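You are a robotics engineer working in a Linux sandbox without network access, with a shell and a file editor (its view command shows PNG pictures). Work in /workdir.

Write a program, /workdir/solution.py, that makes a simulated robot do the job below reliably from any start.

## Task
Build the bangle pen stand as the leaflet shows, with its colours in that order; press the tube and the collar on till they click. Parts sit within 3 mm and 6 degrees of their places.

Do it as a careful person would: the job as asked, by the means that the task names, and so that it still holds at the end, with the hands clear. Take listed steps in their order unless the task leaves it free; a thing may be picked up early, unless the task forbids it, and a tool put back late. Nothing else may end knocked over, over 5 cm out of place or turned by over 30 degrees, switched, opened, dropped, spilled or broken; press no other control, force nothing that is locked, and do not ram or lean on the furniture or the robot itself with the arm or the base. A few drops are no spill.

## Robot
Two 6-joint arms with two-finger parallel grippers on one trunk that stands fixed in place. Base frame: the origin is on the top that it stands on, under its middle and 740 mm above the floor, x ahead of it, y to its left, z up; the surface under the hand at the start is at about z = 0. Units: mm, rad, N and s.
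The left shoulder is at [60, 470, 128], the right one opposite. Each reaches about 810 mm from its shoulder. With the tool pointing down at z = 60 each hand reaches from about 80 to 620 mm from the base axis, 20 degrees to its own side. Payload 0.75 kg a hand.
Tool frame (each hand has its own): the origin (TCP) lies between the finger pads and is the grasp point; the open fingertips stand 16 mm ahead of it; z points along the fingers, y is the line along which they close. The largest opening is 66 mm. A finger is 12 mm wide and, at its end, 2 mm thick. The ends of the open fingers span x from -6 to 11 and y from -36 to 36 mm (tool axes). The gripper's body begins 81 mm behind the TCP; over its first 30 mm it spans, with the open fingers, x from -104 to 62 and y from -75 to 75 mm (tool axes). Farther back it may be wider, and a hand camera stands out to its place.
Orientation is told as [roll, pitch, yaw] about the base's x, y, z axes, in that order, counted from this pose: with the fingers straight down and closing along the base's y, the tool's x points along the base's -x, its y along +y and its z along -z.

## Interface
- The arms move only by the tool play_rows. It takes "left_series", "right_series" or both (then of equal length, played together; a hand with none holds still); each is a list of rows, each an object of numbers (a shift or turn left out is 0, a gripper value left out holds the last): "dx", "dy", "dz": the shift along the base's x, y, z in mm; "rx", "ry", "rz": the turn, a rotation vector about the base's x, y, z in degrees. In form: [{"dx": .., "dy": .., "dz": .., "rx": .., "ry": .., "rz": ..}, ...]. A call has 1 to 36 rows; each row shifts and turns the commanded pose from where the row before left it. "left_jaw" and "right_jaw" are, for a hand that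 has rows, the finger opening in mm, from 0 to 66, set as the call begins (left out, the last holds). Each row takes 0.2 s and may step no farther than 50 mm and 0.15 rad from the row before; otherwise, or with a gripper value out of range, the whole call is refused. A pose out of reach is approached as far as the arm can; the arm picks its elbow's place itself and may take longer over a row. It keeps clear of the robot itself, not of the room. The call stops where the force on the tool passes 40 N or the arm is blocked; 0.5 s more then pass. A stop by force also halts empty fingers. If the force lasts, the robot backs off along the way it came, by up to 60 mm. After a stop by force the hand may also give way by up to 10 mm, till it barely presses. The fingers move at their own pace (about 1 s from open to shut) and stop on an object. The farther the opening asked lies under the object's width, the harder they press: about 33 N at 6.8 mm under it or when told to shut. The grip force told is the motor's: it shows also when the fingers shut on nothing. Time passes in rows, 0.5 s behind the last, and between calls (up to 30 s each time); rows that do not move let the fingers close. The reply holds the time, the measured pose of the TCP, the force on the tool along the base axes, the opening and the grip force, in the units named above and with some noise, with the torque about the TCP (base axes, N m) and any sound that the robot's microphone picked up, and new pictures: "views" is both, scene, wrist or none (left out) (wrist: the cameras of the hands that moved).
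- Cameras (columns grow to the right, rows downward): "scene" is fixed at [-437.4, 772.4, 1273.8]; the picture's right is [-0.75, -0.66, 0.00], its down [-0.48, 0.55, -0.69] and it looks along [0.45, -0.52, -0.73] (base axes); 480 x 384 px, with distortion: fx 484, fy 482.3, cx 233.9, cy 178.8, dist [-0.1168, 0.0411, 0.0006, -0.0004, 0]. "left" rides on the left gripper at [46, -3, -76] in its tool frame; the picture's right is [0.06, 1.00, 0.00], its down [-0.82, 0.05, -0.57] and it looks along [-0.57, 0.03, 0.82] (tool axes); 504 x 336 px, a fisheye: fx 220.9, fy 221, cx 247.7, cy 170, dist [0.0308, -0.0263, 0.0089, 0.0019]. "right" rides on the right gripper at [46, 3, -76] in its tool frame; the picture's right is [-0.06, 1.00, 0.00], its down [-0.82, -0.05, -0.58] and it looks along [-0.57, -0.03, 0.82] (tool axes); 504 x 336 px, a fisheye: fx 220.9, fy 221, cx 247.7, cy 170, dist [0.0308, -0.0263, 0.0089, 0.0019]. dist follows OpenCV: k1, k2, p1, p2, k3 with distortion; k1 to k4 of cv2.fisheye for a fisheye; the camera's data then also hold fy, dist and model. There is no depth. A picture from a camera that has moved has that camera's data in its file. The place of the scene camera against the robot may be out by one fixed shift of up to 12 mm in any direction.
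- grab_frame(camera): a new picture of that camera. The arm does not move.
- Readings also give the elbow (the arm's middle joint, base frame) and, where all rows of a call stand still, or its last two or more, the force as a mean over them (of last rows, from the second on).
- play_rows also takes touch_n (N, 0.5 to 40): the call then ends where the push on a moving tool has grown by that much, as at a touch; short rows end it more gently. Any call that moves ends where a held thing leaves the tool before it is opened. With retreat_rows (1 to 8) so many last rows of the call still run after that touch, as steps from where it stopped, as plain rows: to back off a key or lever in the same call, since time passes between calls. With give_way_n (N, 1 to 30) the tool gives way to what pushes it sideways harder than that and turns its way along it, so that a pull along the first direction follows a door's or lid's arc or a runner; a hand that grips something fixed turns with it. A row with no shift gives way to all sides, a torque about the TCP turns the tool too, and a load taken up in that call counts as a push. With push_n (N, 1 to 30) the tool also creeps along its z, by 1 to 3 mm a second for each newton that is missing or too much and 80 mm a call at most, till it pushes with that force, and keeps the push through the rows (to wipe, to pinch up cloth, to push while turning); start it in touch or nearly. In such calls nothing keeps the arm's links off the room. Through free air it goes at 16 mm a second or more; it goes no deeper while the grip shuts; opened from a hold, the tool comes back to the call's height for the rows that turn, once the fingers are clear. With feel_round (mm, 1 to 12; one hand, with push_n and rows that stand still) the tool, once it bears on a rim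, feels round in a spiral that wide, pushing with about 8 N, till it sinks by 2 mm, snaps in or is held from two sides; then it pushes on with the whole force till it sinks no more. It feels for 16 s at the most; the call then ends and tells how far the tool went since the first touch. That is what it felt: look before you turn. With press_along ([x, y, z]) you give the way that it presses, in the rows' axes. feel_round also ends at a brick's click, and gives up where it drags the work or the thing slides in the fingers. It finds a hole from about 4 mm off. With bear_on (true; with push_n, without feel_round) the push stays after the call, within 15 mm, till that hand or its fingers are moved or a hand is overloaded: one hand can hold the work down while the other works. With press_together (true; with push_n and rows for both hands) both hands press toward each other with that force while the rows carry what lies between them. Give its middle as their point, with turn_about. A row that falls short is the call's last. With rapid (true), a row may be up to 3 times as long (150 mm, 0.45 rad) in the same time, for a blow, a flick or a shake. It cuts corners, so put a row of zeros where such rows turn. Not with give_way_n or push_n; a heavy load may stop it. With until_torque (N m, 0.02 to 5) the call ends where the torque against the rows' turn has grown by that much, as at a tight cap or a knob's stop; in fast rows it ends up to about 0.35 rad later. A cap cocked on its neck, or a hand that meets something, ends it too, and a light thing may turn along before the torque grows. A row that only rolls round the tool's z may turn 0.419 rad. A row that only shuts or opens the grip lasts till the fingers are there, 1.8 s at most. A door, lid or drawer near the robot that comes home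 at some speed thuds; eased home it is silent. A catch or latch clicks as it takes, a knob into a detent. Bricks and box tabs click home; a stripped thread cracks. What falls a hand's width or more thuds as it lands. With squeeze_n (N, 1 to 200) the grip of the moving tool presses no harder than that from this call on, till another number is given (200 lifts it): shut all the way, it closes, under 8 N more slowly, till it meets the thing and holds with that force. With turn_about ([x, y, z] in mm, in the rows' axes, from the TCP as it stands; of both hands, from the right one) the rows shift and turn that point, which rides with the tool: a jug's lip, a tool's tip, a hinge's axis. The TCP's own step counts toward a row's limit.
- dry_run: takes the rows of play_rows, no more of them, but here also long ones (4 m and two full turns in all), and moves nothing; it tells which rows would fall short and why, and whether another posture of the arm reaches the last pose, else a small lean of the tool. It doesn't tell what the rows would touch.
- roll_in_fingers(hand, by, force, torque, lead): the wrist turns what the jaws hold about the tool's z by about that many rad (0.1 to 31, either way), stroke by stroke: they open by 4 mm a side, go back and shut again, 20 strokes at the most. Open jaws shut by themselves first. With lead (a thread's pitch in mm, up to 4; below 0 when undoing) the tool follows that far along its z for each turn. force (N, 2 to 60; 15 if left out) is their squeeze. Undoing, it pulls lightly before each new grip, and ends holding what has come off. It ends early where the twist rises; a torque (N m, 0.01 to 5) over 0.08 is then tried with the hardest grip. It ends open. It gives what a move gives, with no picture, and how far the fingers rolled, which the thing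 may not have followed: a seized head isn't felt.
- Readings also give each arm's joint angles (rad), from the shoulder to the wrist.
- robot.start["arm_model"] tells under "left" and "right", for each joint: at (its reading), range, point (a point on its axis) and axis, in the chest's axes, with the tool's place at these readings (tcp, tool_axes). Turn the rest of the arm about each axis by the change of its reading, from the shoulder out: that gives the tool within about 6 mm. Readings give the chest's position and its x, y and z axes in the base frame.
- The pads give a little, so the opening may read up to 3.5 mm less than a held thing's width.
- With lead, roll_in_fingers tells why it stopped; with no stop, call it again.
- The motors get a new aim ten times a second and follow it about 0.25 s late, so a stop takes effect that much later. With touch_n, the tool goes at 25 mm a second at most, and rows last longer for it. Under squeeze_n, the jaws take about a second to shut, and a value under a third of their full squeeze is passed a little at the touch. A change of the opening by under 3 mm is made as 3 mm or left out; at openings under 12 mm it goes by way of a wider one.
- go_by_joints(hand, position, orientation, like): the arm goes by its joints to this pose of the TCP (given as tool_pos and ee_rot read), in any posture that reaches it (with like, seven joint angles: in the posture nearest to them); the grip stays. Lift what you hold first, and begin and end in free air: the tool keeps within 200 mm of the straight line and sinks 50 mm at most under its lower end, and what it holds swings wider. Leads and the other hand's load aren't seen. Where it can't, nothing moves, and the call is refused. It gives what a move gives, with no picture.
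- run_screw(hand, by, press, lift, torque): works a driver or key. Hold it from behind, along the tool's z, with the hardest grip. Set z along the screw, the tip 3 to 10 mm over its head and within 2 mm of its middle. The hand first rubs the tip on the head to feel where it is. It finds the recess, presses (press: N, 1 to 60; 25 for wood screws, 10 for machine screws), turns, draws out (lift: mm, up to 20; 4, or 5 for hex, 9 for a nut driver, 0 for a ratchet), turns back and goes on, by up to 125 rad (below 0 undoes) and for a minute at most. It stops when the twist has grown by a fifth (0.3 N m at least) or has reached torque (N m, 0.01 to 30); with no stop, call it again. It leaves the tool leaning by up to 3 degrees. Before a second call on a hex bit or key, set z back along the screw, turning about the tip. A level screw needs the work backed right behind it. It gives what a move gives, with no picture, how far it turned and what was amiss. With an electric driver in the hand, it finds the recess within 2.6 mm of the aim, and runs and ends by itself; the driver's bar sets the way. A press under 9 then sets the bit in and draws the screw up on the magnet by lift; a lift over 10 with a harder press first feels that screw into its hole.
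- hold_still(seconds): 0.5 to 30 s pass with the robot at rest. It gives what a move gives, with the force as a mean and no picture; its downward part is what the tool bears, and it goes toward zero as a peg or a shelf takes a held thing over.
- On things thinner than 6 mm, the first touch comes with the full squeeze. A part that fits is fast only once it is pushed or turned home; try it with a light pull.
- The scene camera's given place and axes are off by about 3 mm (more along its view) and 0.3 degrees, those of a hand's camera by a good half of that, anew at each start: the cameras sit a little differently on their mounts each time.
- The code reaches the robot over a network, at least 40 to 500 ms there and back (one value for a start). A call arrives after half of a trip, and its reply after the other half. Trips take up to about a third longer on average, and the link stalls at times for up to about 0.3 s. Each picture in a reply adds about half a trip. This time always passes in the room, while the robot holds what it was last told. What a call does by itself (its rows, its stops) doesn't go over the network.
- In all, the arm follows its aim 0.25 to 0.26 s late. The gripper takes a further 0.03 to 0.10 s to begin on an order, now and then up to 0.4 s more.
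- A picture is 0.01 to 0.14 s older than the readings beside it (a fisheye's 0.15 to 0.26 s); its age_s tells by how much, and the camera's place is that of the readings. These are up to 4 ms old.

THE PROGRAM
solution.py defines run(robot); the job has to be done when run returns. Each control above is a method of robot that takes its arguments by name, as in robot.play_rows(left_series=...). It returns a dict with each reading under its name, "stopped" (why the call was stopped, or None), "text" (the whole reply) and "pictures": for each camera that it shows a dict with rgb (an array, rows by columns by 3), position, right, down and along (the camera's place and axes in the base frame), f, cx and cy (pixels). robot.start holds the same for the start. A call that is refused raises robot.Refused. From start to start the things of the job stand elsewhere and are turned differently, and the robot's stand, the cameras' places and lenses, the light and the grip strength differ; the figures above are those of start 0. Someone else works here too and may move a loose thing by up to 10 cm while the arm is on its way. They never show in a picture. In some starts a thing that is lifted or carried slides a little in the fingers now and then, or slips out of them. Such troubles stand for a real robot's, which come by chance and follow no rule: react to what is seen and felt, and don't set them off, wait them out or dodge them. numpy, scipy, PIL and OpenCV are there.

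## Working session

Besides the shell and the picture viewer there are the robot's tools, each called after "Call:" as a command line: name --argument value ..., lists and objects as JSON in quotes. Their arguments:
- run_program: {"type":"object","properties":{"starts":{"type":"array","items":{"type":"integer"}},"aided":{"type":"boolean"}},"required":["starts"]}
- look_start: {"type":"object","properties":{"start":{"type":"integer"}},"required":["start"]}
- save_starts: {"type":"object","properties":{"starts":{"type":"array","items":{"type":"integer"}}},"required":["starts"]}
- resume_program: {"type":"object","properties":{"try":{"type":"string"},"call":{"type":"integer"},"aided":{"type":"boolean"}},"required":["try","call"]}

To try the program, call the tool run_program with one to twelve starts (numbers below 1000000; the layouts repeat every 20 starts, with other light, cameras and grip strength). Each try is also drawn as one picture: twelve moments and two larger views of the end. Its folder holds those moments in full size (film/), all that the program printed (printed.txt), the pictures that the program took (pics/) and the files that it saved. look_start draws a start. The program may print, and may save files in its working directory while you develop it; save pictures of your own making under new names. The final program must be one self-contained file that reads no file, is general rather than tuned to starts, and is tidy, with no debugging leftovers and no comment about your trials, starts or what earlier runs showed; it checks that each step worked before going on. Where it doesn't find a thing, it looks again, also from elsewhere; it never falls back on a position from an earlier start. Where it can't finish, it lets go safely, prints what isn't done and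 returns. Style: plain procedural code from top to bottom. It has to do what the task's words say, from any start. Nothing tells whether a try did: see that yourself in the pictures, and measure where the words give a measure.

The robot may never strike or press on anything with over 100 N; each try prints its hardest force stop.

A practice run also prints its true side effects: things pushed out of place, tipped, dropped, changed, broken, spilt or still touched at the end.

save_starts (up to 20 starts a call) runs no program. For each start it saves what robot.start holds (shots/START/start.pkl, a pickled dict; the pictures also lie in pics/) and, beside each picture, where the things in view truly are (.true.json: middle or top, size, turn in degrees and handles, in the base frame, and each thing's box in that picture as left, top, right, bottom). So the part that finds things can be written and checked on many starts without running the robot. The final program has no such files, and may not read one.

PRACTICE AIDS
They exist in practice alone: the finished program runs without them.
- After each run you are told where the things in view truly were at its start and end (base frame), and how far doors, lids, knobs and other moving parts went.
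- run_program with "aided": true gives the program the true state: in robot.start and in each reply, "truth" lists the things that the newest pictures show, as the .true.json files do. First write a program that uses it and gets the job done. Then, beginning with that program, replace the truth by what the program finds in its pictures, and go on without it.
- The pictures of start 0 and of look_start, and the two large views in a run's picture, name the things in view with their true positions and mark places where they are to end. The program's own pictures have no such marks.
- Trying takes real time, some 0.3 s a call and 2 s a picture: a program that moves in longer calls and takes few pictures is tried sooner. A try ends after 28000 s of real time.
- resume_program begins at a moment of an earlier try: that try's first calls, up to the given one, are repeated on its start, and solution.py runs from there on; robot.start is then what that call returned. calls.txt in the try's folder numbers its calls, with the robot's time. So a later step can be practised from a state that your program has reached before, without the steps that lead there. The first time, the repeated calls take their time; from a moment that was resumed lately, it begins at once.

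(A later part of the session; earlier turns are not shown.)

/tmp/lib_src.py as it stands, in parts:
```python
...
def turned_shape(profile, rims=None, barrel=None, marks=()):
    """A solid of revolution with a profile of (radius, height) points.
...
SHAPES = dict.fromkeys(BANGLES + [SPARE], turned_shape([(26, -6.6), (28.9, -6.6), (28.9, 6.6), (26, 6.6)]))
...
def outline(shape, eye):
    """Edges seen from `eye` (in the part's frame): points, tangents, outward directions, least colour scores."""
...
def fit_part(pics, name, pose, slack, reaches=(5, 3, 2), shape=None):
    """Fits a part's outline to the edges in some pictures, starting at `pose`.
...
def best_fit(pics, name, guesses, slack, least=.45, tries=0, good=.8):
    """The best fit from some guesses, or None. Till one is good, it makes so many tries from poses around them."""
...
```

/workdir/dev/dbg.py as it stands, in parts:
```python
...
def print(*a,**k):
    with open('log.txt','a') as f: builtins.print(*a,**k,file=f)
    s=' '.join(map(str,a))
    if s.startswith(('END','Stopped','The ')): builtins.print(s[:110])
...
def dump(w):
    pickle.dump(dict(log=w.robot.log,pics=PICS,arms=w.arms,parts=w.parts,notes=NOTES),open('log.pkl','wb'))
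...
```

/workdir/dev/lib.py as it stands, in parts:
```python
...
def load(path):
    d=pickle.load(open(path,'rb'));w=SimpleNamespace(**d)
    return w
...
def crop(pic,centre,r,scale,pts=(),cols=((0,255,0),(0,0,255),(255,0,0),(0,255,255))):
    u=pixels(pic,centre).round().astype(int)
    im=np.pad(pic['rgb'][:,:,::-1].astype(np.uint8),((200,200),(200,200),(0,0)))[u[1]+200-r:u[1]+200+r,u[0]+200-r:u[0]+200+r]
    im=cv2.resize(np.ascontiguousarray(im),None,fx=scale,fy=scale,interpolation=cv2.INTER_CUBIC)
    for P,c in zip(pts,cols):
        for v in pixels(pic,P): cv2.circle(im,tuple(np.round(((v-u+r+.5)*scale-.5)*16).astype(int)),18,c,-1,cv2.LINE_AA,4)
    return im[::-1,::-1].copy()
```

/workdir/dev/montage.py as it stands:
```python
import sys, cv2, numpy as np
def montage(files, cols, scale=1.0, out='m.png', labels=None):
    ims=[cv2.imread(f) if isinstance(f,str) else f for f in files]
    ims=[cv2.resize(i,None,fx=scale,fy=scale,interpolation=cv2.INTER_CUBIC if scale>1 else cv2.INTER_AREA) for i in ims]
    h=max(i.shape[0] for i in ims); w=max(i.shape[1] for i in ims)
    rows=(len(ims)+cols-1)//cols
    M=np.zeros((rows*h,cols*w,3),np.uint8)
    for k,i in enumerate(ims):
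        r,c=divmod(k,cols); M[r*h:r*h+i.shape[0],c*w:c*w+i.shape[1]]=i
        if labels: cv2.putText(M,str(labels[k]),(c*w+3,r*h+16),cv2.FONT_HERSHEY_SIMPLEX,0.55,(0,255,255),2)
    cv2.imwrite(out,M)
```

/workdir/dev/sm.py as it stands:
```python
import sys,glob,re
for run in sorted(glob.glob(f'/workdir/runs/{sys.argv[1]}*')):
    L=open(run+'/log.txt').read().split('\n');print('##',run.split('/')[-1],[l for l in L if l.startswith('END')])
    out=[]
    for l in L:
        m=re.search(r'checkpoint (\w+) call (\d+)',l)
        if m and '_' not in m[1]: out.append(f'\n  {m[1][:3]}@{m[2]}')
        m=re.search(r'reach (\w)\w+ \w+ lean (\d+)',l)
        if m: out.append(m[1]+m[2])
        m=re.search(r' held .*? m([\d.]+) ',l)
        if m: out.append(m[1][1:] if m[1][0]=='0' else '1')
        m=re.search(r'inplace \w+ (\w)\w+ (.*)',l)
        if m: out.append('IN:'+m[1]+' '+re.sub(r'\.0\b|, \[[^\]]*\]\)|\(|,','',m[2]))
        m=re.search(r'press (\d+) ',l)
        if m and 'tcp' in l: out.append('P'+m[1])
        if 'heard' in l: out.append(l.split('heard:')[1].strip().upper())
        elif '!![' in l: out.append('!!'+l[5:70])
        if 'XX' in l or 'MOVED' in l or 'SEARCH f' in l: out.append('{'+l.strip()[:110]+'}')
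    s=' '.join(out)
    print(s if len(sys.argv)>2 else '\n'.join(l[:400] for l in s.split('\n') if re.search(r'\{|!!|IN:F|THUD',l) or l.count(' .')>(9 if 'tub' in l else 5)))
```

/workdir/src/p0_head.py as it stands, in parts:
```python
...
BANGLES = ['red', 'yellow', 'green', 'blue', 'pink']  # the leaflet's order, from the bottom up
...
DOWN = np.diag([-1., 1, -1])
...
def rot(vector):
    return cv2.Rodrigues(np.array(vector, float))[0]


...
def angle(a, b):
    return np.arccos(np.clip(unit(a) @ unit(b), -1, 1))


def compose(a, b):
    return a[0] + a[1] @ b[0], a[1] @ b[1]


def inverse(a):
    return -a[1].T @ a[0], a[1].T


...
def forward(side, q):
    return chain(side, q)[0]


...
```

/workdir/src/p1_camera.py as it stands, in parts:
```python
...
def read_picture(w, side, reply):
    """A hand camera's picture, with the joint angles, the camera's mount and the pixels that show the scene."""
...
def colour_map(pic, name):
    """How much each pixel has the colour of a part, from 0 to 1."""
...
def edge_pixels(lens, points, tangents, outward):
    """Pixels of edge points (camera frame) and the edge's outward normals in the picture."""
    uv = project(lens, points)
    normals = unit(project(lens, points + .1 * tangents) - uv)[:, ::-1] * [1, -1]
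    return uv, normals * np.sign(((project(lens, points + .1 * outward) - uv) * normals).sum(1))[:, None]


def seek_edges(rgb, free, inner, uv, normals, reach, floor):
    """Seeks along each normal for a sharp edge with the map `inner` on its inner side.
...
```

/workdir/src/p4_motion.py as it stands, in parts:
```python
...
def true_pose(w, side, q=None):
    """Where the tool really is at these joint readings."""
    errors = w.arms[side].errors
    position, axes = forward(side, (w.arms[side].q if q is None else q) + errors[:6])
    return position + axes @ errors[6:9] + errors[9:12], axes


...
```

Call:
run_program --starts '[213,1015,215,217]' --aided true

```text
start 213: the program ran to its end; ended at 725 s after 352 calls; force stops 0; side effects: none; picture: runs/039_start213/film.png
truly, at the start (base frame, mm): red silk bangle middle [303.0, 260.0, 20.0], turned -90.0 degrees; yellow silk bangle middle [225.0, -63.0, 20.0], turned -70.0 degrees; green silk bangle middle [348.0, -91.0, 20.0], turned 83.0 degrees; blue silk bangle middle [181.0, 139.0, 14.0], turned 12.0 degrees; pink silk bangle middle [165.0, 29.0, 8.0], turned 1.0 degrees; card divider middle [441.0, 147.0, 58.0], turned -74.0 degrees; card tube middle [392.0, 76.0, 37.0], turned -179.0 degrees; pearl collar middle [457.0, -129.0, 18.0], turned 135.0 degrees; purple silk bangle middle [413.0, 240.0, 20.0], turned -90.0 degrees; round foot middle [303.0, 40.0, 25.0], turned -90.0 degrees; cream work board middle [343.0, 40.0, 10.0], turned -90.0 degrees; pen stand leaflet middle [613.0, 40.0, 133.0], turned -90.0 degrees
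truly, at the end (base frame, mm): red silk bangle middle [303.0, 40.0, 36.0], turned -112.0 degrees; yellow silk bangle middle [303.0, 40.0, 51.0], turned -63.0 degrees; green silk bangle middle [303.0, 40.0, 66.0], turned 92.0 degrees; blue silk bangle middle [303.0, 41.0, 81.0], turned 42.0 degrees; pink silk bangle middle [303.0, 41.0, 96.0], turned -11.0 degrees; card divider middle [303.0, 41.0, 84.0], turned -91.0 degrees; card tube middle [303.0, 41.0, 70.0], turned 161.0 degrees; pearl collar middle [303.0, 41.0, 110.0], turned 155.0 degrees; purple silk bangle middle [413.0, 240.0, 20.0], turned -90.0 degrees; round foot middle [303.0, 41.0, 25.0], turned -90.0 degrees; cream work board middle [343.0, 40.0, 10.0], turned -90.0 degrees; thin bangle middle [258.0, 720.0, 18.0], turned -90.0 degrees; thin bangle middle [356.0, 720.0, 18.0], turned -90.0 degrees; bangle rest middle [258.0, 720.0, 8.0], turned -90.0 degrees; thin bangle middle [160.0, 720.0, 18.0], turned -90.0 degrees
The pen stand is built.
END calls 352 t 725.2 built 9 MB 300 cpu 72

start 1015: the program ran to its end; ended at 620 s after 356 calls; force stops 0; side effects: none; picture: runs/039_start1015/film.png
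truly, at the start (base frame, mm): red silk bangle middle [370.0, -47.0, 20.0], turned -109.0 degrees; yellow silk bangle middle [176.0, -180.0, 20.0], turned 149.0 degrees; green silk bangle middle [330.0, -168.0, 20.0], turned 49.0 degrees; blue silk bangle middle [144.0, 29.0, 17.0], turned 164.0 degrees; pink silk bangle middle [154.0, -333.0, 15.0], turned 14.0 degrees; card divider middle [431.0, -177.0, 58.0], turned 90.0 degrees; card tube middle [300.0, 64.0, 37.0], turned 151.0 degrees; pearl collar middle [383.0, -281.0, 18.0], turned -90.0 degrees; purple silk bangle middle [363.0, 140.0, 20.0], turned -90.0 degrees; round foot middle [253.0, -60.0, 25.0], turned -90.0 degrees; cream work board middle [293.0, -60.0, 10.0], turned -90.0 degrees; pen stand leaflet middle [579.0, -53.0, 133.0], turned -88.0 degrees
truly, at the end (base frame, mm): red silk bangle middle [253.0, -59.0, 36.0], turned -99.0 degrees; yellow silk bangle middle [253.0, -60.0, 51.0], turned 149.0 degrees; green silk bangle middle [253.0, -59.0, 66.0], turned 80.0 degrees; blue silk bangle middle [253.0, -59.0, 81.0], turned -103.0 degrees; pink silk bangle middle [253.0, -58.0, 96.0], turned 106.0 degrees; card divider middle [253.0, -60.0, 84.0], turned -179.0 degrees; card tube middle [253.0, -59.0, 70.0], turned 67.0 degrees; pearl collar middle [253.0, -59.0, 110.0], turned -64.0 degrees; purple silk bangle middle [363.0, 140.0, 20.0], turned -90.0 degrees; round foot middle [253.0, -59.0, 25.0], turned -91.0 degrees; cream work board middle [293.0, -60.0, 10.0], turned -90.0 degrees; pen stand leaflet middle [579.0, -53.0, 133.0], turned -88.0 degrees
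The pen stand is built.
END calls 356 t 619.5 built 9 MB 301 cpu 57

start 215: the program ran to its end; ended at 592 s after 345 calls; force stops 0; side effects: none; picture: runs/039_start215/film.png
truly, at the start (base frame, mm): red silk bangle middle [370.0, -47.0, 20.0], turned -109.0 degrees; yellow silk bangle middle [176.0, -180.0, 20.0], turned 149.0 degrees; green silk bangle middle [330.0, -168.0, 20.0], turned 49.0 degrees; blue silk bangle middle [144.0, 29.0, 17.0], turned 164.0 degrees; pink silk bangle middle [154.0, -333.0, 15.0], turned 14.0 degrees; card divider middle [431.0, -177.0, 58.0], turned 90.0 degrees; card tube middle [300.0, 64.0, 37.0], turned 151.0 degrees; pearl collar middle [383.0, -281.0, 18.0], turned -90.0 degrees; purple silk bangle middle [363.0, 140.0, 20.0], turned -90.0 degrees; round foot middle [253.0, -60.0, 25.0], turned -90.0 degrees; cream work board middle [293.0, -60.0, 10.0], turned -90.0 degrees; pen stand leaflet middle [579.0, -54.0, 133.0], turned -88.0 degrees
truly, at the end (base frame, mm): red silk bangle middle [253.0, -59.0, 36.0], turned -99.0 degrees; yellow silk bangle middle [253.0, -59.0, 51.0], turned 144.0 degrees; green silk bangle middle [252.0, -59.0, 66.0], turned 75.0 degrees; blue silk bangle middle [253.0, -59.0, 81.0], turned 173.0 degrees; pink silk bangle middle [253.0, -59.0, 96.0], turned 97.0 degrees; card divider middle [253.0, -59.0, 84.0], turned -178.0 degrees; card tube middle [253.0, -59.0, 70.0], turned 45.0 degrees; pearl collar middle [253.0, -59.0, 110.0], turned -61.0 degrees; purple silk bangle middle [363.0, 140.0, 20.0], turned -90.0 degrees; round foot middle [253.0, -59.0, 25.0], turned -90.0 degrees; cream work board middle [293.0, -60.0, 10.0], turned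 -90.0 degrees; pen stand leaflet middle [579.0, -54.0, 133.0], turned -88.0 degrees
The pen stand is built.
END calls 345 t 592.1 built 9 MB 301 cpu 54

start 217: the program ran to its end; ended at 760 s after 381 calls; force stops 0; side effects: none; picture: runs/039_start217/film.png
truly, at the start (base frame, mm): red silk bangle middle [316.0, 134.0, 20.0], turned 164.0 degrees; yellow silk bangle middle [206.0, 113.0, 20.0], turned -176.0 degrees; green silk bangle middle [342.0, -202.0, 20.0], turned -120.0 degrees; blue silk bangle middle [200.0, 222.0, 19.0], turned -116.0 degrees; pink silk bangle middle [191.0, -50.0, 16.0], turned -128.0 degrees; card divider middle [478.0, 115.0, 58.0], turned -91.0 degrees; card tube middle [434.0, 18.0, 37.0], turned 122.0 degrees; pearl collar middle [465.0, -194.0, 18.0], turned 162.0 degrees; purple silk bangle middle [413.0, 190.0, 20.0], turned -90.0 degrees; round foot middle [303.0, -10.0, 25.0], turned -90.0 degrees; cream work board middle [343.0, -10.0, 10.0], turned -90.0 degrees; pen stand leaflet middle [618.0, 6.0, 133.0], turned -91.0 degrees
truly, at the end (base frame, mm): red silk bangle middle [305.0, -11.0, 36.0], turned 71.0 degrees; yellow silk bangle middle [305.0, -11.0, 51.0], turned 91.0 degrees; green silk bangle middle [305.0, -11.0, 66.0], turned -100.0 degrees; blue silk bangle middle [304.0, -11.0, 81.0], turned 40.0 degrees; pink silk bangle middle [303.0, -11.0, 96.0], turned -159.0 degrees; card divider middle [305.0, -11.0, 84.0], turned -179.0 degrees; card tube middle [304.0, -10.0, 70.0], turned -144.0 degrees; pearl collar middle [304.0, -10.0, 110.0], turned 72.0 degrees; purple silk bangle middle [413.0, 190.0, 20.0], turned -90.0 degrees; thin bangle middle [258.0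, 670.0, 18.0], turned -90.0 degrees; bangle rest middle [258.0, 670.0, 8.0], turned -90.0 degrees; thin bangle middle [160.0, 670.0, 18.0], turned -90.0 degrees; round foot middle [304.0, -10.0, 25.0], turned -90.0 degrees; cream work board middle [343.0, -10.0, 10.0], turned -90.0 degrees
The pen stand is built.
END calls 381 t 759.5 built 9 MB 301 cpu 76
```

```bash
cd /workdir; python3 dev/sm.py 039; echo; sed -n '/checkpoint tube/,/checkpoint put_tube/p' runs/039_start217/log.txt | cut -c1-230; echo; sed -n '/checkpoint pink/,/checkpoint put_pink/p' runs/039_start215/log.txt | cut -c1-230; python3 - <<'EOF'
import pickle,numpy as np
np.set_printoptions(precision=1,suppress=True,linewidth=200)
for r,rng in (('039_start213',range(1,4)),('032_start157',range(20,25))):
    d=pickle.load(open(f'/workdir/runs/{r}/log.pkl','rb'))
    for n,k,kw,rep in d['log']:
        if n in rng: print(r,n,k,{a:(len(b) if isinstance(b,list) else b) for a,b in kw.items()},rep.get('stopped'),rep.get('right_tool_pos'),rep.get('right_joint angles'),rep.get('right_wrist_force'),rep['text'].split('\n')[0][:150])
EOF
```

```text
## 039_start1015 ['END calls 356 t 619.5 built 9 MB 301 cpu 57']

## 039_start213 ['END calls 352 t 725.2 built 9 MB 300 cpu 72']

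## 039_start215 ['END calls 345 t 592.1 built 9 MB 301 cpu 54']

## 039_start217 ['END calls 381 t 759.5 built 9 MB 301 cpu 76']
  tub@17 r105 {XX measure_held the tube is not in the hand} {XX measure_held the tube is not in the hand} IN:F [-1.2 -0.7 73.6] [ 4.5 -1.8 -1.5] m0.19 v0.99 [420 14 36] 90 121 [303 -10 25] 0 -90 IN:F [-1.1 -1.1 72.4] [-3.4 -0.7  0.7] m0.18 v0.99 [420 14 36] 90 121 [303 -10 25] 0 -90 {SEARCH found 46 [421.6  13.3  34.5] ax[49.2 29.4  0.8] ([420.0, 14.0, 36.0], 90, 121.0, [7.0, 65.0])} r104 .91 .90 

== checkpoint tube call 17 t 77.6
  reach right tube lean 105
  [20] refit tube ('[434.7  17.6  36.4] ax[49.2 29.4 -0.1]', array([ 0.1,  0.7, -0.2]), 0.89, 0.99) ([434.0, 18.0, 37.0], 90, 122.0, [12.0, 61.0])
  [22] refit tube ('[434.7  17.3  36.8] ax[49.3 29.3 -0.3]', array([0.1, 0.5, 0.1]), 0.85, 0.99) ([434.0, 18.0, 37.0], 90, 122.0, [12.0, 61.0])
   [30] glide -1.6 [ 0.7  0.5 -1.6]
   closed [31] tcp [421.7   9.7  42.1] lag [ -0.6  -3.9 -11.9] F [-3.1, -2.3, 2.1] w 47.7 6.6
   XX measure_held the tube is not in the hand
tube: the tube is not in the hand
   XX measure_held the tube is not in the hand
tube: the tube is not in the hand
   axis [-0.   0.3]
  [38] inplace tube False [-1.2 -0.7 73.6] [ 4.5 -1.8 -1.5] m0.19 v0.99 ([420.0, 14.0, 36.0], 90, 121.0, [7.0, 65.0]) ([303.0, -10.0, 25.0], 0, -90.0, [12.0, 38.0])
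NOT IN PLACE tube 38
   axis [-0.1 -0.2]
  [41] inplace tube False [-1.1 -1.1 72.4] [-3.4 -0.7  0.7] m0.18 v0.99 ([420.0, 14.0, 36.0], 90, 121.0, [7.0, 65.0]) ([303.0, -10.0, 25.0], 0, -90.0, [12.0, 38.0])
NOT IN PLACE tube 41
  SEARCH tube [435.3  19.4  87.2]
  SEARCH found 46 [421.6  13.3  34.5] ax[49.2 29.4  0.8] ([420.0, 14.0, 36.0], 90, 121.0, [7.0, 65.0])
  reach right tube lean 104
  [49] refit tube ('[421.3  13.3  35.7] ax[49.2 29.4 -0.3]', array([-0.4, -0. , -0.8]), 0.83, 0.99) ([420.0, 14.0, 36.0], 90, 121.0, [7.0, 65.0])
  [51] refit tube ('[421.1  13.1  36.2] ax[49.2 29.4 -0.5]', array([-0.5, -0.2, -0.3]), 0.84, 0.99) ([420.0, 14.0, 36.0], 90, 121.0, [7.0, 65.0])
   [55] glide 0.3 [0.7 0.4 0.3]
   closed [56] tcp [408.    5.1  42.5] lag [ 1.2 -1.4 -8.6] F [-2.6, -3.5, 3.8] w 47.1 6.9
  [58] held r tube [-13.8  -0.7  10.1] ax[-55.6   0.5  13.6] m0.91 v0.87 | rel [119.1  27.2  90.6] ax[48.9 29.8  0.3] w 47.1 ([422.0, 17.0, 91.0], 90, 123.0, [61.0, 120.0])
  handover right
  [60] held r tube [-13.6  -0.5   9.9] ax[-55.7   0.7  13.6] m0.90 v0.87 | rel [-85.3   9.6 131.1] ax[27.7 47.9 14.8] w 47.1 ([218.0, -2.0, 131.0], 75, -108.0, [95.0, 167.0])
   [70] glide 0.1 [-0.2  0.3 -0.4]
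   closed [71] tcp [237.3  26.8 137.4] lag [  0.1   3.7 -10.4] F [-2.4, 2.9, 1.3] w 48.0 7.4
  [75] held l tube [ 0.2 -0.2 37.6] ax[  0.7  -3.8 -57.2] m0.90 v0.76 | rel [-84.1   6.1 128.6] ax[28.2 46.6 17.6] w 48.0 ([219.0, -4.0, 129.0], 72, -111.0, [91.0, 166.0])
== checkpoint put_tube call 76 t 221.4

== checkpoint pink call 222 t 414.5
  reach right pink lean 35
  [225] refit pink ('[ 154.9 -334.7    7.9] ax[-11.3  -8.3  55.5]', array([ 1.9,  0.9, -8. ]), 0.65, 0.99) ([154.0, -333.0, 15.0], 16, 14.0, [-2.0, 33.0])
  [227] refit pink ('[ 153.4 -336.    14.2] ax[-11.5 -13.6  54.5]', array([ 0.5, -0.4, -1.7]), 0.51, 0.99) ([154.0, -333.0, 15.0], 16, 14.0, [-2.0, 33.0])
   [230] glide 1.3 [ 0.2 -0.2  1.4]
   closed [231] tcp [ 154.9 -330.5   33.3] lag [ 0.7  0.3 -4.1] F [0.0, 1.2, 1.7] w 58.0 15.5
  [233] held r pink [-1.7 -0.4 17.5] ax[ 34.1  -0.7 -46. ] m0.61 v0.89 | rel [ -99.3 -271.8   67.2] ax[-11.4 -10.7  55.1] w 58.0 ([155.0, -333.0, 66.0], 16, 16.0, [47.0, 84.0])
== checkpoint put_pink call 233 t 431.1
039_start213 1 play_rows {'views': 'none', 'right_series': 24} None [300.7, -359.0, 228.8] [0.438, -0.311, 0.0, 1.892, -0.007, 1.56, 0.042] [5.1, 2.9, 4.6] clock: 5.5
039_start213 2 play_rows {'views': 'wrist', 'left_series': 16} None [300.0, -359.2, 228.0] [0.438, -0.312, 0.0, 1.897, -0.007, 1.559, 0.04] [4.1, 3.6, 2.4] clock: 9.5
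039_start213 3 play_rows {'views': 'wrist', 'left_series': 35} None [299.5, -359.4, 227.6] [0.438, -0.314, 0.0, 1.899, -0.007, 1.557, 0.04] [3.6, 1.8, 1.9] clock: 17.4
032_start157 20 play_rows {'right_series': 1, 'views': 'wrist'} None [421.6, 12.4, 82.8] [0.97, 0.817, 0.0, 0.799, -0.134, 1.307, 0.431] [-7.9, -12.1, -2.1] clock: 96.8
032_start157 21 play_rows {'right_series': 4, 'views': 'none'} None [421.9, 13.9, 65.0] [0.97, 0.817, 0.0, 0.862, -0.134, 1.23, 0.438] [11.5, 14.4, 0.9] clock: 99.1
032_start157 22 play_rows {'right_series': 1, 'views': 'wrist'} None [421.9, 13.9, 65.2] [0.97, 0.817, 0.0, 0.862, -0.134, 1.23, 0.438] [9.7, 14.3, 0.2] clock: 99.8
032_start157 23 play_rows {'right_series': 5, 'views': 'none'} None [421.7, 14.3, 73.9] [0.972, 0.785, 0.0, 0.894, -0.138, 1.204, 0.442] [11.0, 15.4, -0.3] clock: 101.8
032_start157 24 play_rows {'right_series': 8, 'views': 'none'} None [420.6, 14.5, 156.7] [0.972, 0.81, 0.0, 0.569, -0.126, 1.504, 0.408] [-9.0, -12.7, -2.6] clock: 104.0
```

```bash
cd /workdir/dev; cat > s30.py <<'EOF'
from lib import *
def held_view(run,n,rgb=None):
    d=pickle.load(open(f'/workdir/runs/{run}/log.pkl','rb'));w=SimpleNamespace(arms=d['arms'])
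    p=dict([p for p in d['pics'] if p.get('n')==n][0])
    if rgb: p['rgb']=cv2.imread(rgb)[:,:,::-1]
    for k in ('left','right'): pass
    pic=revive2(w,p)
    return dict(pic,pose=compose(inverse(true_pose(w,p['side'],pic['q'])),pic['pose'])),d
def revive2(w,p):
    tool=forward(p['side'],p['q']);P,R=compose(tool,p['mount'])
    raw=dict(p['lens'],rgb=p['rgb'],position=P,right=R[:,0],down=R[:,1],along=R[:,2])
    e=Rotation.from_matrix(tool[1]@DOWN.T).as_euler('xyz');s=p['side']
    return read_picture(w,s,{'pictures':{s:raw},s+'_tool_pos':tool[0],s+'_ee_rot':e,s+'_width':p['opening'],s+'_joint angles':np.insert(p['q'],2,0)})
if __name__=='__main__':
    ims=[]
    for rgb in (None,'/workdir/runs/035_start215/pics/293_right.png'):
        v,d=held_view('039_start215',233,rgb)
        pose=[x for x in d['notes'] if x[1]==233][0][4]
        f=best_fit([v],'pink',[pose],[4,1,4,.06,.15,.1],0,120,.6);print(f.match,f.view,f.pose[0],f.pose[1][:,2]*57.3,compose(inverse(f.pose),v['pose'])[0])
        P=outline(SHAPES['pink'],compose(inverse(f.pose),v['pose'])[0])[0]@f.pose[1].T+f.pose[0]
        ims.append(crop(v,f.pose[0],75,6,[P]))
    cv2.imwrite('/workdir/m.png',np.hstack(ims))
EOF
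python3 s30.py
```

```text
0.6245190798935291 0.8865979381443299 [-1.65 -0.42 17.4 ] [ 34.23  -0.95 -45.94] [  1.5   18.15 105.34]
0.38740137010631387 0.8762886597938144 [-1.48 -2.56 15.66] [ 24.59  -6.15 -51.39] [-16.85   2.8  103.99]
```

View /workdir/m.png

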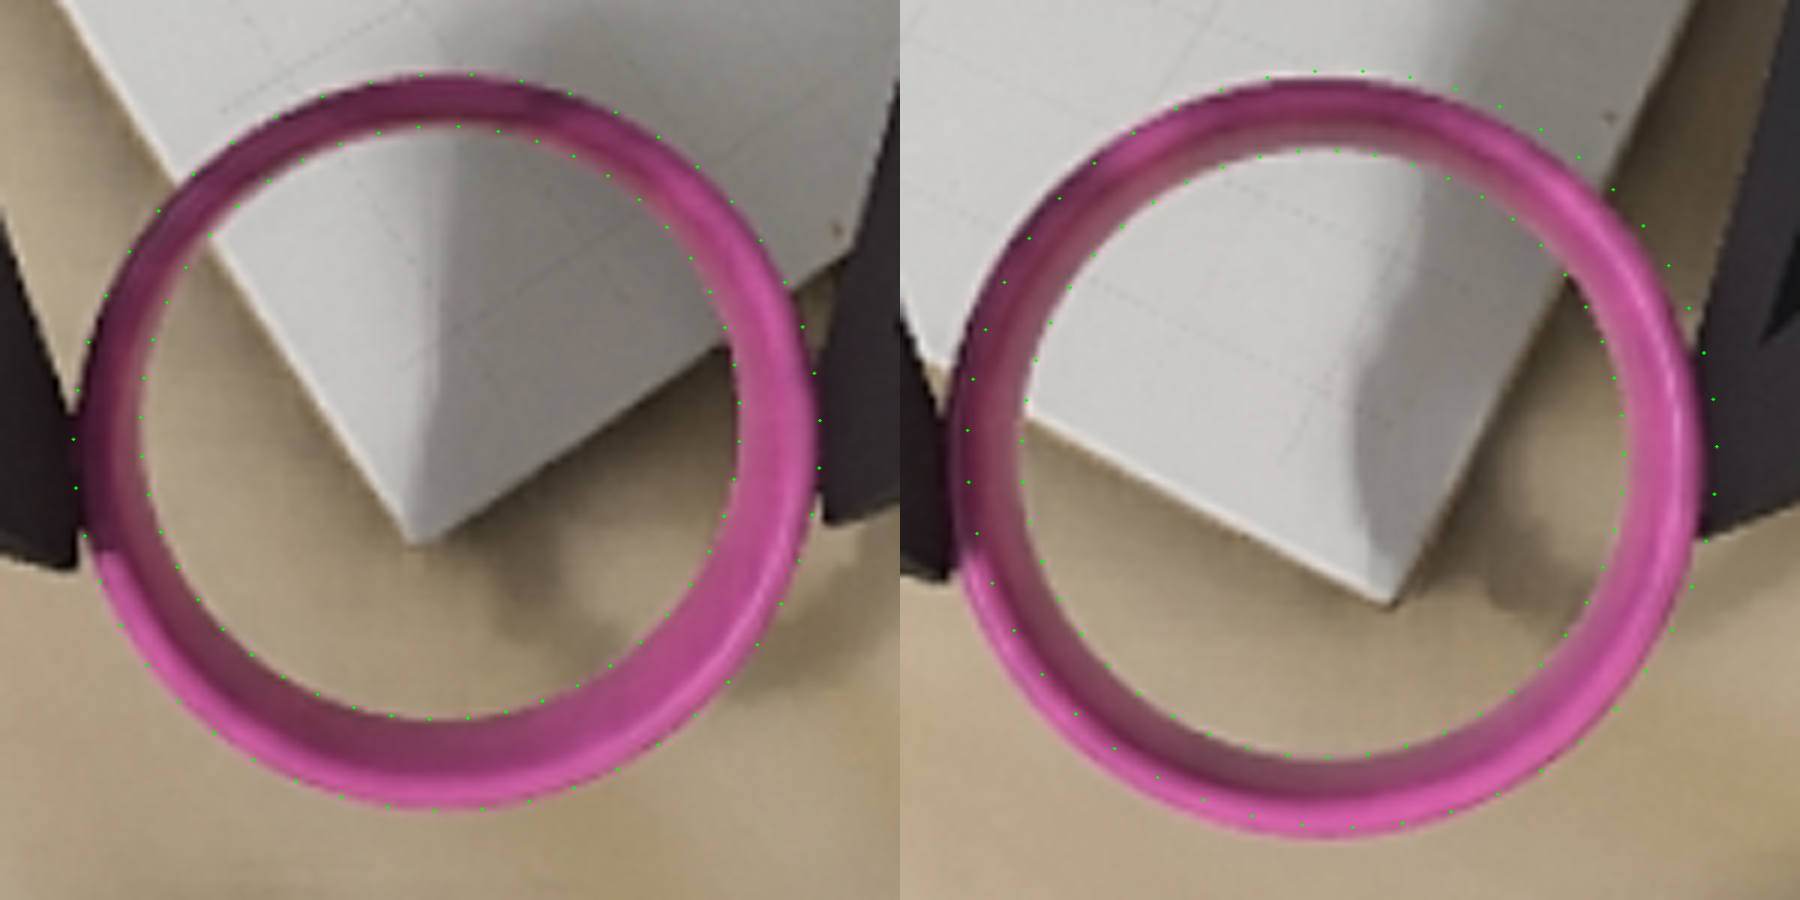

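```bash
cd /workdir/dev; nproc; cat > s31.py <<'EOF'
from s30 import *
data=[]
for run in sorted(glob.glob('/workdir/runs/02[789]_*')+glob.glob('/workdir/runs/03[39]_*')):
    d=pickle.load(open(run+'/log.pkl','rb'));w=SimpleNamespace(arms=d['arms'])
    by={p.get('n'):p for p in d['pics']};seen={}
    for x in d['notes']:
        if x[3] in BANGLES and x[1] in by:
            seen[x[3]]=seen.get(x[3],0)+1
            if seen[x[3]]>3: continue
            p=by[x[1]];pic=revive2(w,p)
            v=dict(pic,pose=compose(inverse(true_pose(w,p['side'],pic['q'])),pic['pose']))
            colour_map(v,x[3])
            eye=compose(inverse(x[4]),v['pose'])[0]
            v={k:v[k] for k in('pose','lens','rgb','free','maps')};v['rgb']=v['rgb'].astype(np.uint8);v['free']=v['free'].astype(np.uint8);v['maps']={k:m.astype(np.float16) for k,m in v['maps'].items()}
            data.append((run.split('/')[-1],x[1],x[3],seen[x[3]],np.degrees(angle(eye,Z)),v,x[4],x[5],x[6],x[7]))
print(len(data));print(np.histogram([d[4] for d in data],range(0,91,10)))
pickle.dump(data,open('/tmp/held_rings.pkl','wb'))
EOF
python3 s31.py; ls -la /tmp/held_rings.pkl
```

```text
2
420
(array([ 15,  25, 270,  90,  20,   0,   0,   0,   0]), array([ 0, 10, 20, 30, 40, 50, 60, 70, 80, 90]))
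-rw-r--r-- 1 agent agent 427146692 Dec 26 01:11 /tmp/held_rings.pkl
```

```bash
cd /workdir/dev; cat > s32.py <<'EOF'
from lib import *
D=pickle.load(open('/tmp/held_rings.pkl','rb'))
def full(v): return dict(v,rgb=v['rgb'].astype(np.float32),free=v['free'].astype(np.float32),maps={k:m.astype(np.float32) for k,m in v['maps'].items()})
rng=np.random.default_rng(0)
sel=[]
for lo,hi,n in((0,10,10),(10,20,10),(20,30,10),(30,40,8),(40,50,10)):
    c=[d for d in D if lo<=d[4]<hi and d[3]<=2];sel+=[c[i] for i in rng.permutation(len(c))[:n]]
S=[(d[2],full(d[5]),d[6],d[4]) for d in sel];del D
def section(p):
    ri,hi,ro,ho,rt,ht=p
    return [(ri,-hi),(rt,-ht),(ro,-ho),(ro,ho),(rt,ht),(ri,hi)]
def score(prof,show=False):
    sh=turned_shape(prof);m=[]
    for n,v,pose,a in S:
        f=fit_part([v],n,pose,[4,1,4,.06,.15,.1],(5,3,2),sh);m.append(f.match)
    m=np.array(m);A=np.array([s[3] for s in S])
    if show: print(np.array([m[(A>=lo)&(A<lo+10)].mean() for lo in range(0,50,10)]),m.min().round(2),m.mean().round(3))
    return m.mean()
if __name__=='__main__':
    t=time.time();score([(26,-6.6),(28.9,-6.6),(28.9,6.6),(26,6.6)],True);print(time.time()-t)
    for p in([25.7,6,29.3,4.5,27.5,7.5],[26,6.5,29.5,3,27.7,7.3],[26,7,29.4,3,28,7],[25.5,4,29.5,4,27.5,7.5],[26,7,29.5,2,28.2,6.5]):
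        t=time.time();print(p);score(section(p),True)
    print(time.time()-t)
EOF
python3 s32.py
```

```text
[0.86 0.79 0.78 0.8  0.85] 0.56 0.816
0.8473713397979736
[25.7, 6, 29.3, 4.5, 27.5, 7.5]
[0.86 0.5  0.61 0.48 0.77] 0.03 0.647
[26, 6.5, 29.5, 3, 27.7, 7.3]
[0.85 0.7  0.53 0.61 0.75] 0.08 0.688
[26, 7, 29.4, 3, 28, 7]
[0.84 0.8  0.75 0.72 0.76] 0.47 0.773
[25.5, 4, 29.5, 4, 27.5, 7.5]
[0.71 0.16 0.07 0.33 0.62] 0.0 0.373
[26, 7, 29.5, 2, 28.2, 6.5]
[0.84 0.77 0.65 0.66 0.77] 0.09 0.74
1.0477159023284912
```

```bash
cd /workdir/dev; cat > s33.py <<'EOF'
from s32 import *
from s30 import held_view
from scipy.optimize import minimize
v,d=held_view('039_start215',233,'/workdir/runs/035_start215/pics/293_right.png')
v0,_=held_view('039_start215',233)
pose=[x for x in d['notes'] if x[1]==233][0][4]
def quad(p): ri,hi,ro,ho=p;return [(ri,-hi),(ro,-ho),(ro,ho),(ri,hi)]
def hard(prof):
    SHAPES['pink']=turned_shape(prof)
    for u in (v,v0):
        f=best_fit([u],'pink',[pose],[4,1,4,.06,.15,.1],0,120,.9);print('   hard',round(f.match,2),f.pose[0],f.pose[1][:,2]*57.3)
base=[26,6.6,28.9,6.6];hard(quad(base))
for nm,fn,p0 in(('quad',quad,base),('hex',section,[26,6.6,29.2,4.5,28.2,6.8])):
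    p0=np.array(p0,float)
    r=minimize(lambda p:-score(fn(p)),p0,method='Nelder-Mead',options=dict(maxfev=130,initial_simplex=np.vstack([p0,p0+np.diag(np.tile([.25,-.7],len(p0)//2))])))
    print(nm,r.x);score(fn(r.x),True);hard(fn(r.x))
EOF
python3 s33.py
```

```text
   hard 0.39 [-1.48 -2.56 15.66] [ 24.59  -6.15 -51.39]
   hard 0.62 [-1.65 -0.42 17.4 ] [ 34.23  -0.95 -45.94]
quad [26.    6.23 28.91  6.49]
[0.87 0.82 0.8  0.81 0.85] 0.54 0.83
   hard 0.38 [-0.9  -2.84 16.78] [ 29.17  -7.6  -48.73]
   hard 0.62 [-1.69 -0.39 17.51] [ 34.35  -0.83 -45.85]
hex [26.24  6.9  29.66  6.57 28.58  7.76]
[0.88 0.8  0.83 0.83 0.85] 0.52 0.836
   hard 0.35 [-2.18 -2.67 17.26] [ 24.87  -6.71 -51.19]
   hard 0.62 [-2.5  -0.46 19.06] [ 34.2   -0.79 -45.97]
```

```bash
cd /workdir/dev; cat > s34.py <<'EOF'
from s30 import *
v,d=held_view('039_start215',233,'/workdir/runs/035_start215/pics/293_right.png')
pose=[x for x in d['notes'] if x[1]==233][0][4]
ims=[]
for slack in ([4,.1,4,.005,.15,.005],[4,4,4,.15,.15,.15]):
    res=[]
    for a in np.radians(range(-24,25,4)):
      for dx in (-2,0,2):
       for dy in (-1,0,1):
        g=(pose[0]*[1,0,1]+[dx,dy,0],rot(Y*a)@pose[1])
        res.append(fit_part([v],'pink',g,slack,(5,3,2)))
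    f=max(res,key=lambda f:f.match);print(f.match,f.pose[0],f.pose[1][:,2]*57.3)
    local=compose(inverse(v['pose']),f.pose)
    pts,tg,out,fl=outline(SHAPES['pink'],inverse(local)[0])
    uv,n=edge_pixels(v['lens'],pts@local[1].T+local[0],tg@local[1].T,out@local[1].T)
    o,s,seen=seek_edges(v['rgb'],v['free'],colour_map(v,'pink'),uv,n,3,fl)
    r=np.hypot(pts[:,0],pts[:,1])
    print('inner',o[r<27].round(1),s[r<27].round(1));print('outer',o[r>27].round(1),s[r>27].round(1))
    ims.append(crop(v,f.pose[0],75,6,[pts@f.pose[1].T+f.pose[0]]))
cv2.imwrite('/workdir/m.png',np.hstack(ims))
EOF
python3 s34.py
```

```text
0.39435149688473137 [-3.15 -1.13 16.86] [ 20.42  -0.53 -53.54]
inner [-1.8 -1.4 -1.5 -1.5 -3.1 -2.9 -1.7 -1.3 -1.6 -1.6 -1.5 -1.3 -0.8 -1.  -0.7 -0.7 -0.8 -0.6 -0.1 -0.4 -1.4 -0.6 -0.1 -0.6 -0.5 -0.7 -0.8 -0.8 -0.9 -1.  -1.  -1.1 -1.5 -1.6 -1.2 -1.1 -1.9
 -1.6 -1.4 -0.8 -0.9 -1.  -0.6 -1.7 -1.9 -2.5 -1.1 -1.2] [0.1 0.1 0.1 0.1 0.2 0.3 0.1 0.1 0.1 0.1 0.1 0.2 0.2 0.3 0.1 0.1 0.4 0.2 0.2 0.3 0.7 0.5 0.5 0.6 0.5 0.5 0.7 0.7 0.5 0.5 0.3 0.3 0.3 0.3 0.3 0.2 0.1 0.1 0.1 0.1 0.1 0.1 0.1 0.1 0.1 0.  0.1
 0.1]
outer [-1.  -0.6 -0.7 -0.8 -1.  -0.9 -1.4 -1.  -1.1 -1.1 -1.2 -1.  -0.9 -0.6 -0.6 -3.  -2.5  0.1 -1.6 -2.9 -3.5 -3.3 -3.5 -2.5 -1.7 -1.3 -1.  -0.9 -0.7 -0.6 -0.9 -0.8 -0.9 -1.4 -1.3 -1.4 -1.2
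 -1.5  1.8  1.7  2.5  0.5  1.1 -2.5 -2.8 -3.1 -2.7 -2.5] [0.1 0.1 0.1 0.1 0.1 0.1 0.1 0.1 0.1 0.1 0.1 0.1 0.1 0.1 0.1 0.3 0.4 0.2 0.3 0.2 0.  0.  0.  0.  0.8 0.7 0.6 0.8 0.7 0.6 0.6 0.5 0.4 0.3 0.1 0.1 0.1 0.1 0.1 0.1 0.2 0.1 0.1 0.  0.  0.  0.
 0. ]
0.44131275270222026 [ 0.21 -0.72 17.56] [ 33.74   2.38 -46.25]
inner [-0.6  1.1 -0.5 -0.7 -2.1 -2.1 -1.4 -1.  -1.5 -1.4 -1.4 -1.4 -1.3 -1.  -0.7 -0.9 -0.5 -0.5 -0.1  0.1 -0.8 -0.6 -0.8 -0.1 -0.6 -0.5 -0.4 -0.6 -0.8 -0.8 -0.6 -1.  -1.4 -1.4 -1.1 -1.  -1.3
 -1.1 -0.9 -0.3 -0.4 -0.  -0.8 -0.9 -1.  -0.2 -2.5 -0.1] [0.1 0.5 0.1 0.1 0.2 0.2 0.2 0.1 0.1 0.1 0.1 0.2 0.5 0.3 0.2 0.3 0.2 0.2 0.2 0.3 0.6 0.5 0.8 0.4 0.5 0.6 0.6 0.5 0.5 0.5 0.2 0.3 0.3 0.3 0.3 0.1 0.1 0.1 0.1 0.1 0.1 0.2 0.1 0.1 0.1 0.1 0.
 0.2]
outer [-3.1 -0.5  0.   1.1 -1.8 -1.8 -0.8 -0.6 -0.4 -0.1 -0.5 -0.6 -1.2 -1.2  0.9  0.9  0.  -1.6 -2.5 -3.2 -2.5 -3.5 -0.9 -0.4 -0.6 -0.6 -1.  -1.  -1.3 -1.1 -1.1 -1.4 -1.  -1.1 -1.4 -1.3 -1.1
 -1.  -0.6 -0.6 -0.5 -0.2 -0.2 -0.  -3.1 -2.9 -2.5 -3.4] [0.  0.1 0.2 0.1 0.3 0.6 0.6 0.5 0.5 0.4 0.2 0.8 0.8 0.4 0.3 0.4 0.3 0.2 0.  0.  0.  0.  0.1 0.1 0.1 0.1 0.1 0.1 0.1 0.1 0.1 0.1 0.1 0.1 0.1 0.1 0.1 0.3 0.3 0.4 0.2 0.3 0.2 0.2 0.  0.  0.
 0. ]
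```

View /workdir/m.png

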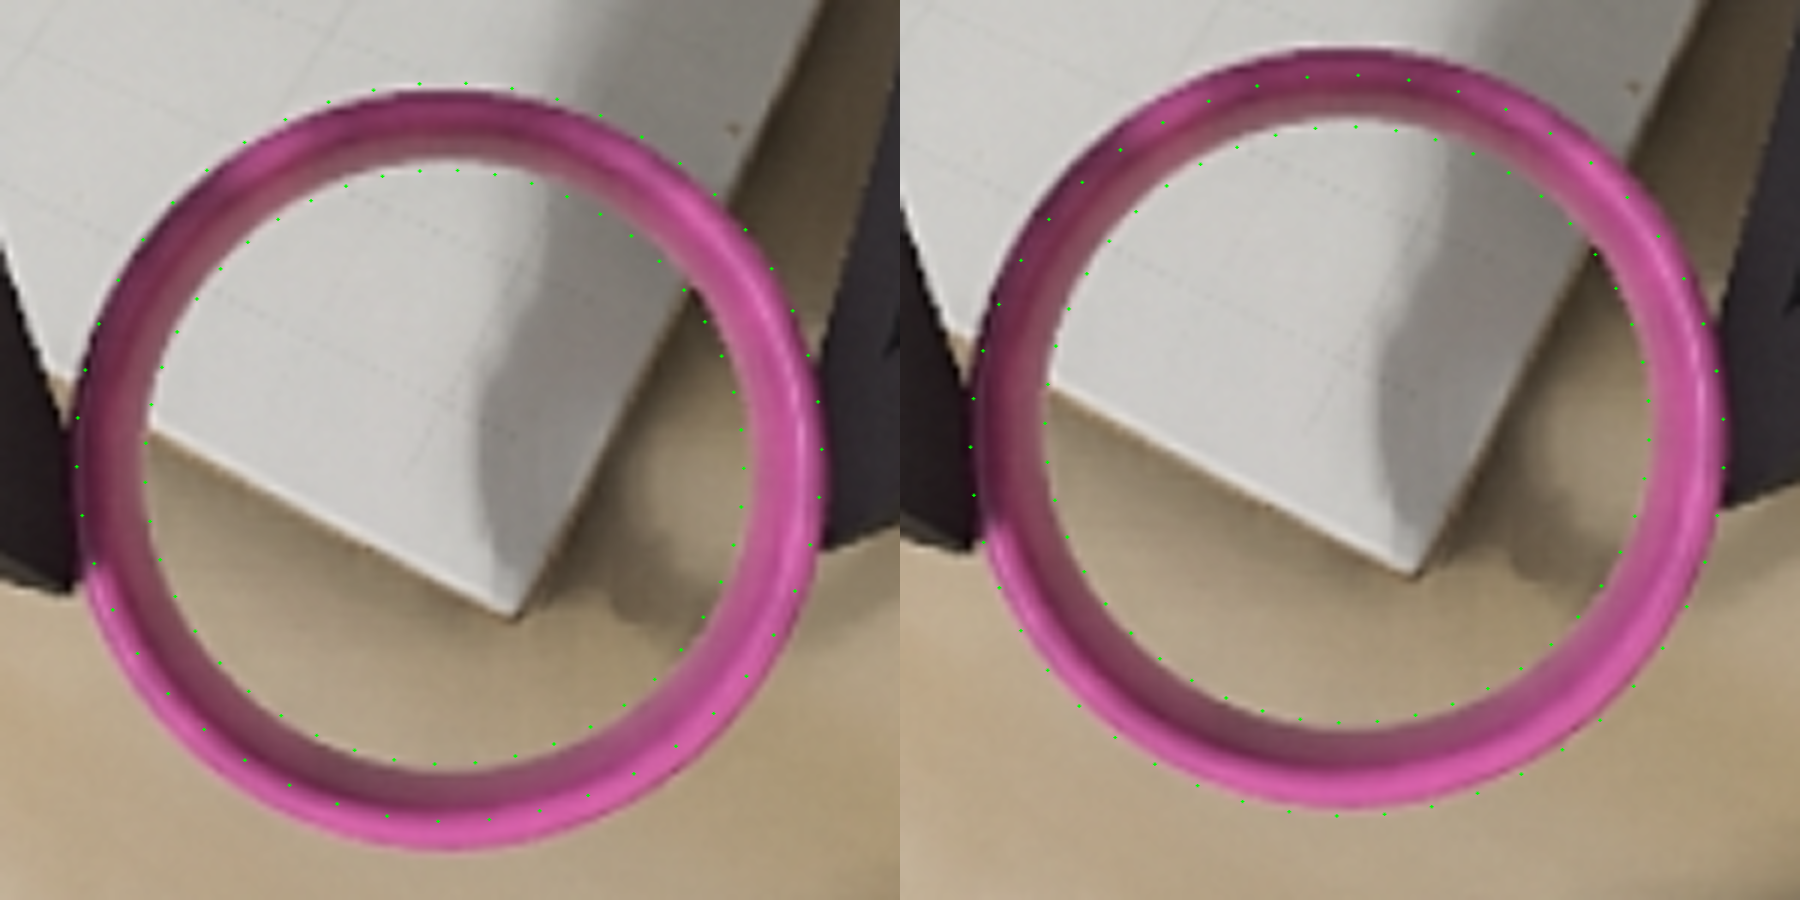

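```bash
cd /workdir/dev; cat > s35.py <<'EOF'
from lib import *
D=pickle.load(open('/tmp/held_rings.pkl','rb'))
def full(v): return dict(v,rgb=v['rgb'].astype(np.float32),free=v['free'].astype(np.float32),maps={k:m.astype(np.float32) for k,m in v['maps'].items()})
ims=[]
for d in sorted(D,key=lambda d:d[4]):
    if d[4]<14 and d[3]==1:
        v=full(d[5]);f=fit_part([v],d[2],d[6],[4,1,4,.06,.15,.1])
        print(d[:4],round(d[4],1),round(f.match,2),f.pose[0],f.pose[1][:,2]*57.3,np.degrees(angle(d[7][1][:,2],Z)).round(1),d[8] and d[8][1])
        P=outline(SHAPES[d[2]],compose(inverse(f.pose),v['pose'])[0])[0]@f.pose[1].T+f.pose[0]
        ims.append(crop(v,f.pose[0],75,4,[P]))
montage(ims[:6],3,1,'/workdir/m.png')
EOF
python3 s35.py
```

```text
('029_start155', 236, 'pink', 1) 9.5 0.92 [-1.12  0.84 18.03] [ 32.96   0.18 -46.87] 15.0 16
('039_start1015', 240, 'pink', 1) 9.6 0.89 [-0.98 -0.92 16.83] [ 33.03   3.65 -46.68] 15.0 16
('039_start215', 233, 'pink', 1) 9.6 0.62 [-1.72 -0.41 17.47] [ 34.12  -0.74 -46.03] 15.9 16
('033_start164', 237, 'pink', 1) 11.4 0.92 [ 1.09  0.83 12.1 ] [ 16.01   0.15 -55.02] 16.8 18
('029_start144', 246, 'pink', 1) 11.6 0.81 [-0.06 -0.69 12.5 ] [ 16.08   0.5  -55.  ] 16.9 18
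('027_start124', 253, 'pink', 1) 11.6 0.8 [ 0.14  0.25 12.37] [ 16.13  -0.12 -54.98] 15.9 18
('027_start124', 128, 'yellow', 1) 11.6 0.75 [ 1.74  2.53 12.06] [ 13.47  -1.99 -55.66] 16.2 16
('033_start164', 126, 'yellow', 1) 12.7 0.72 [ 0.75 -0.24 12.84] [ 15.85  -1.86 -55.03] 18.0 17
('029_start144', 129, 'yellow', 1) 13.6 0.63 [ 1.9  -3.01 12.5 ] [ 13.14  -0.13 -55.77] 16.2 18
```

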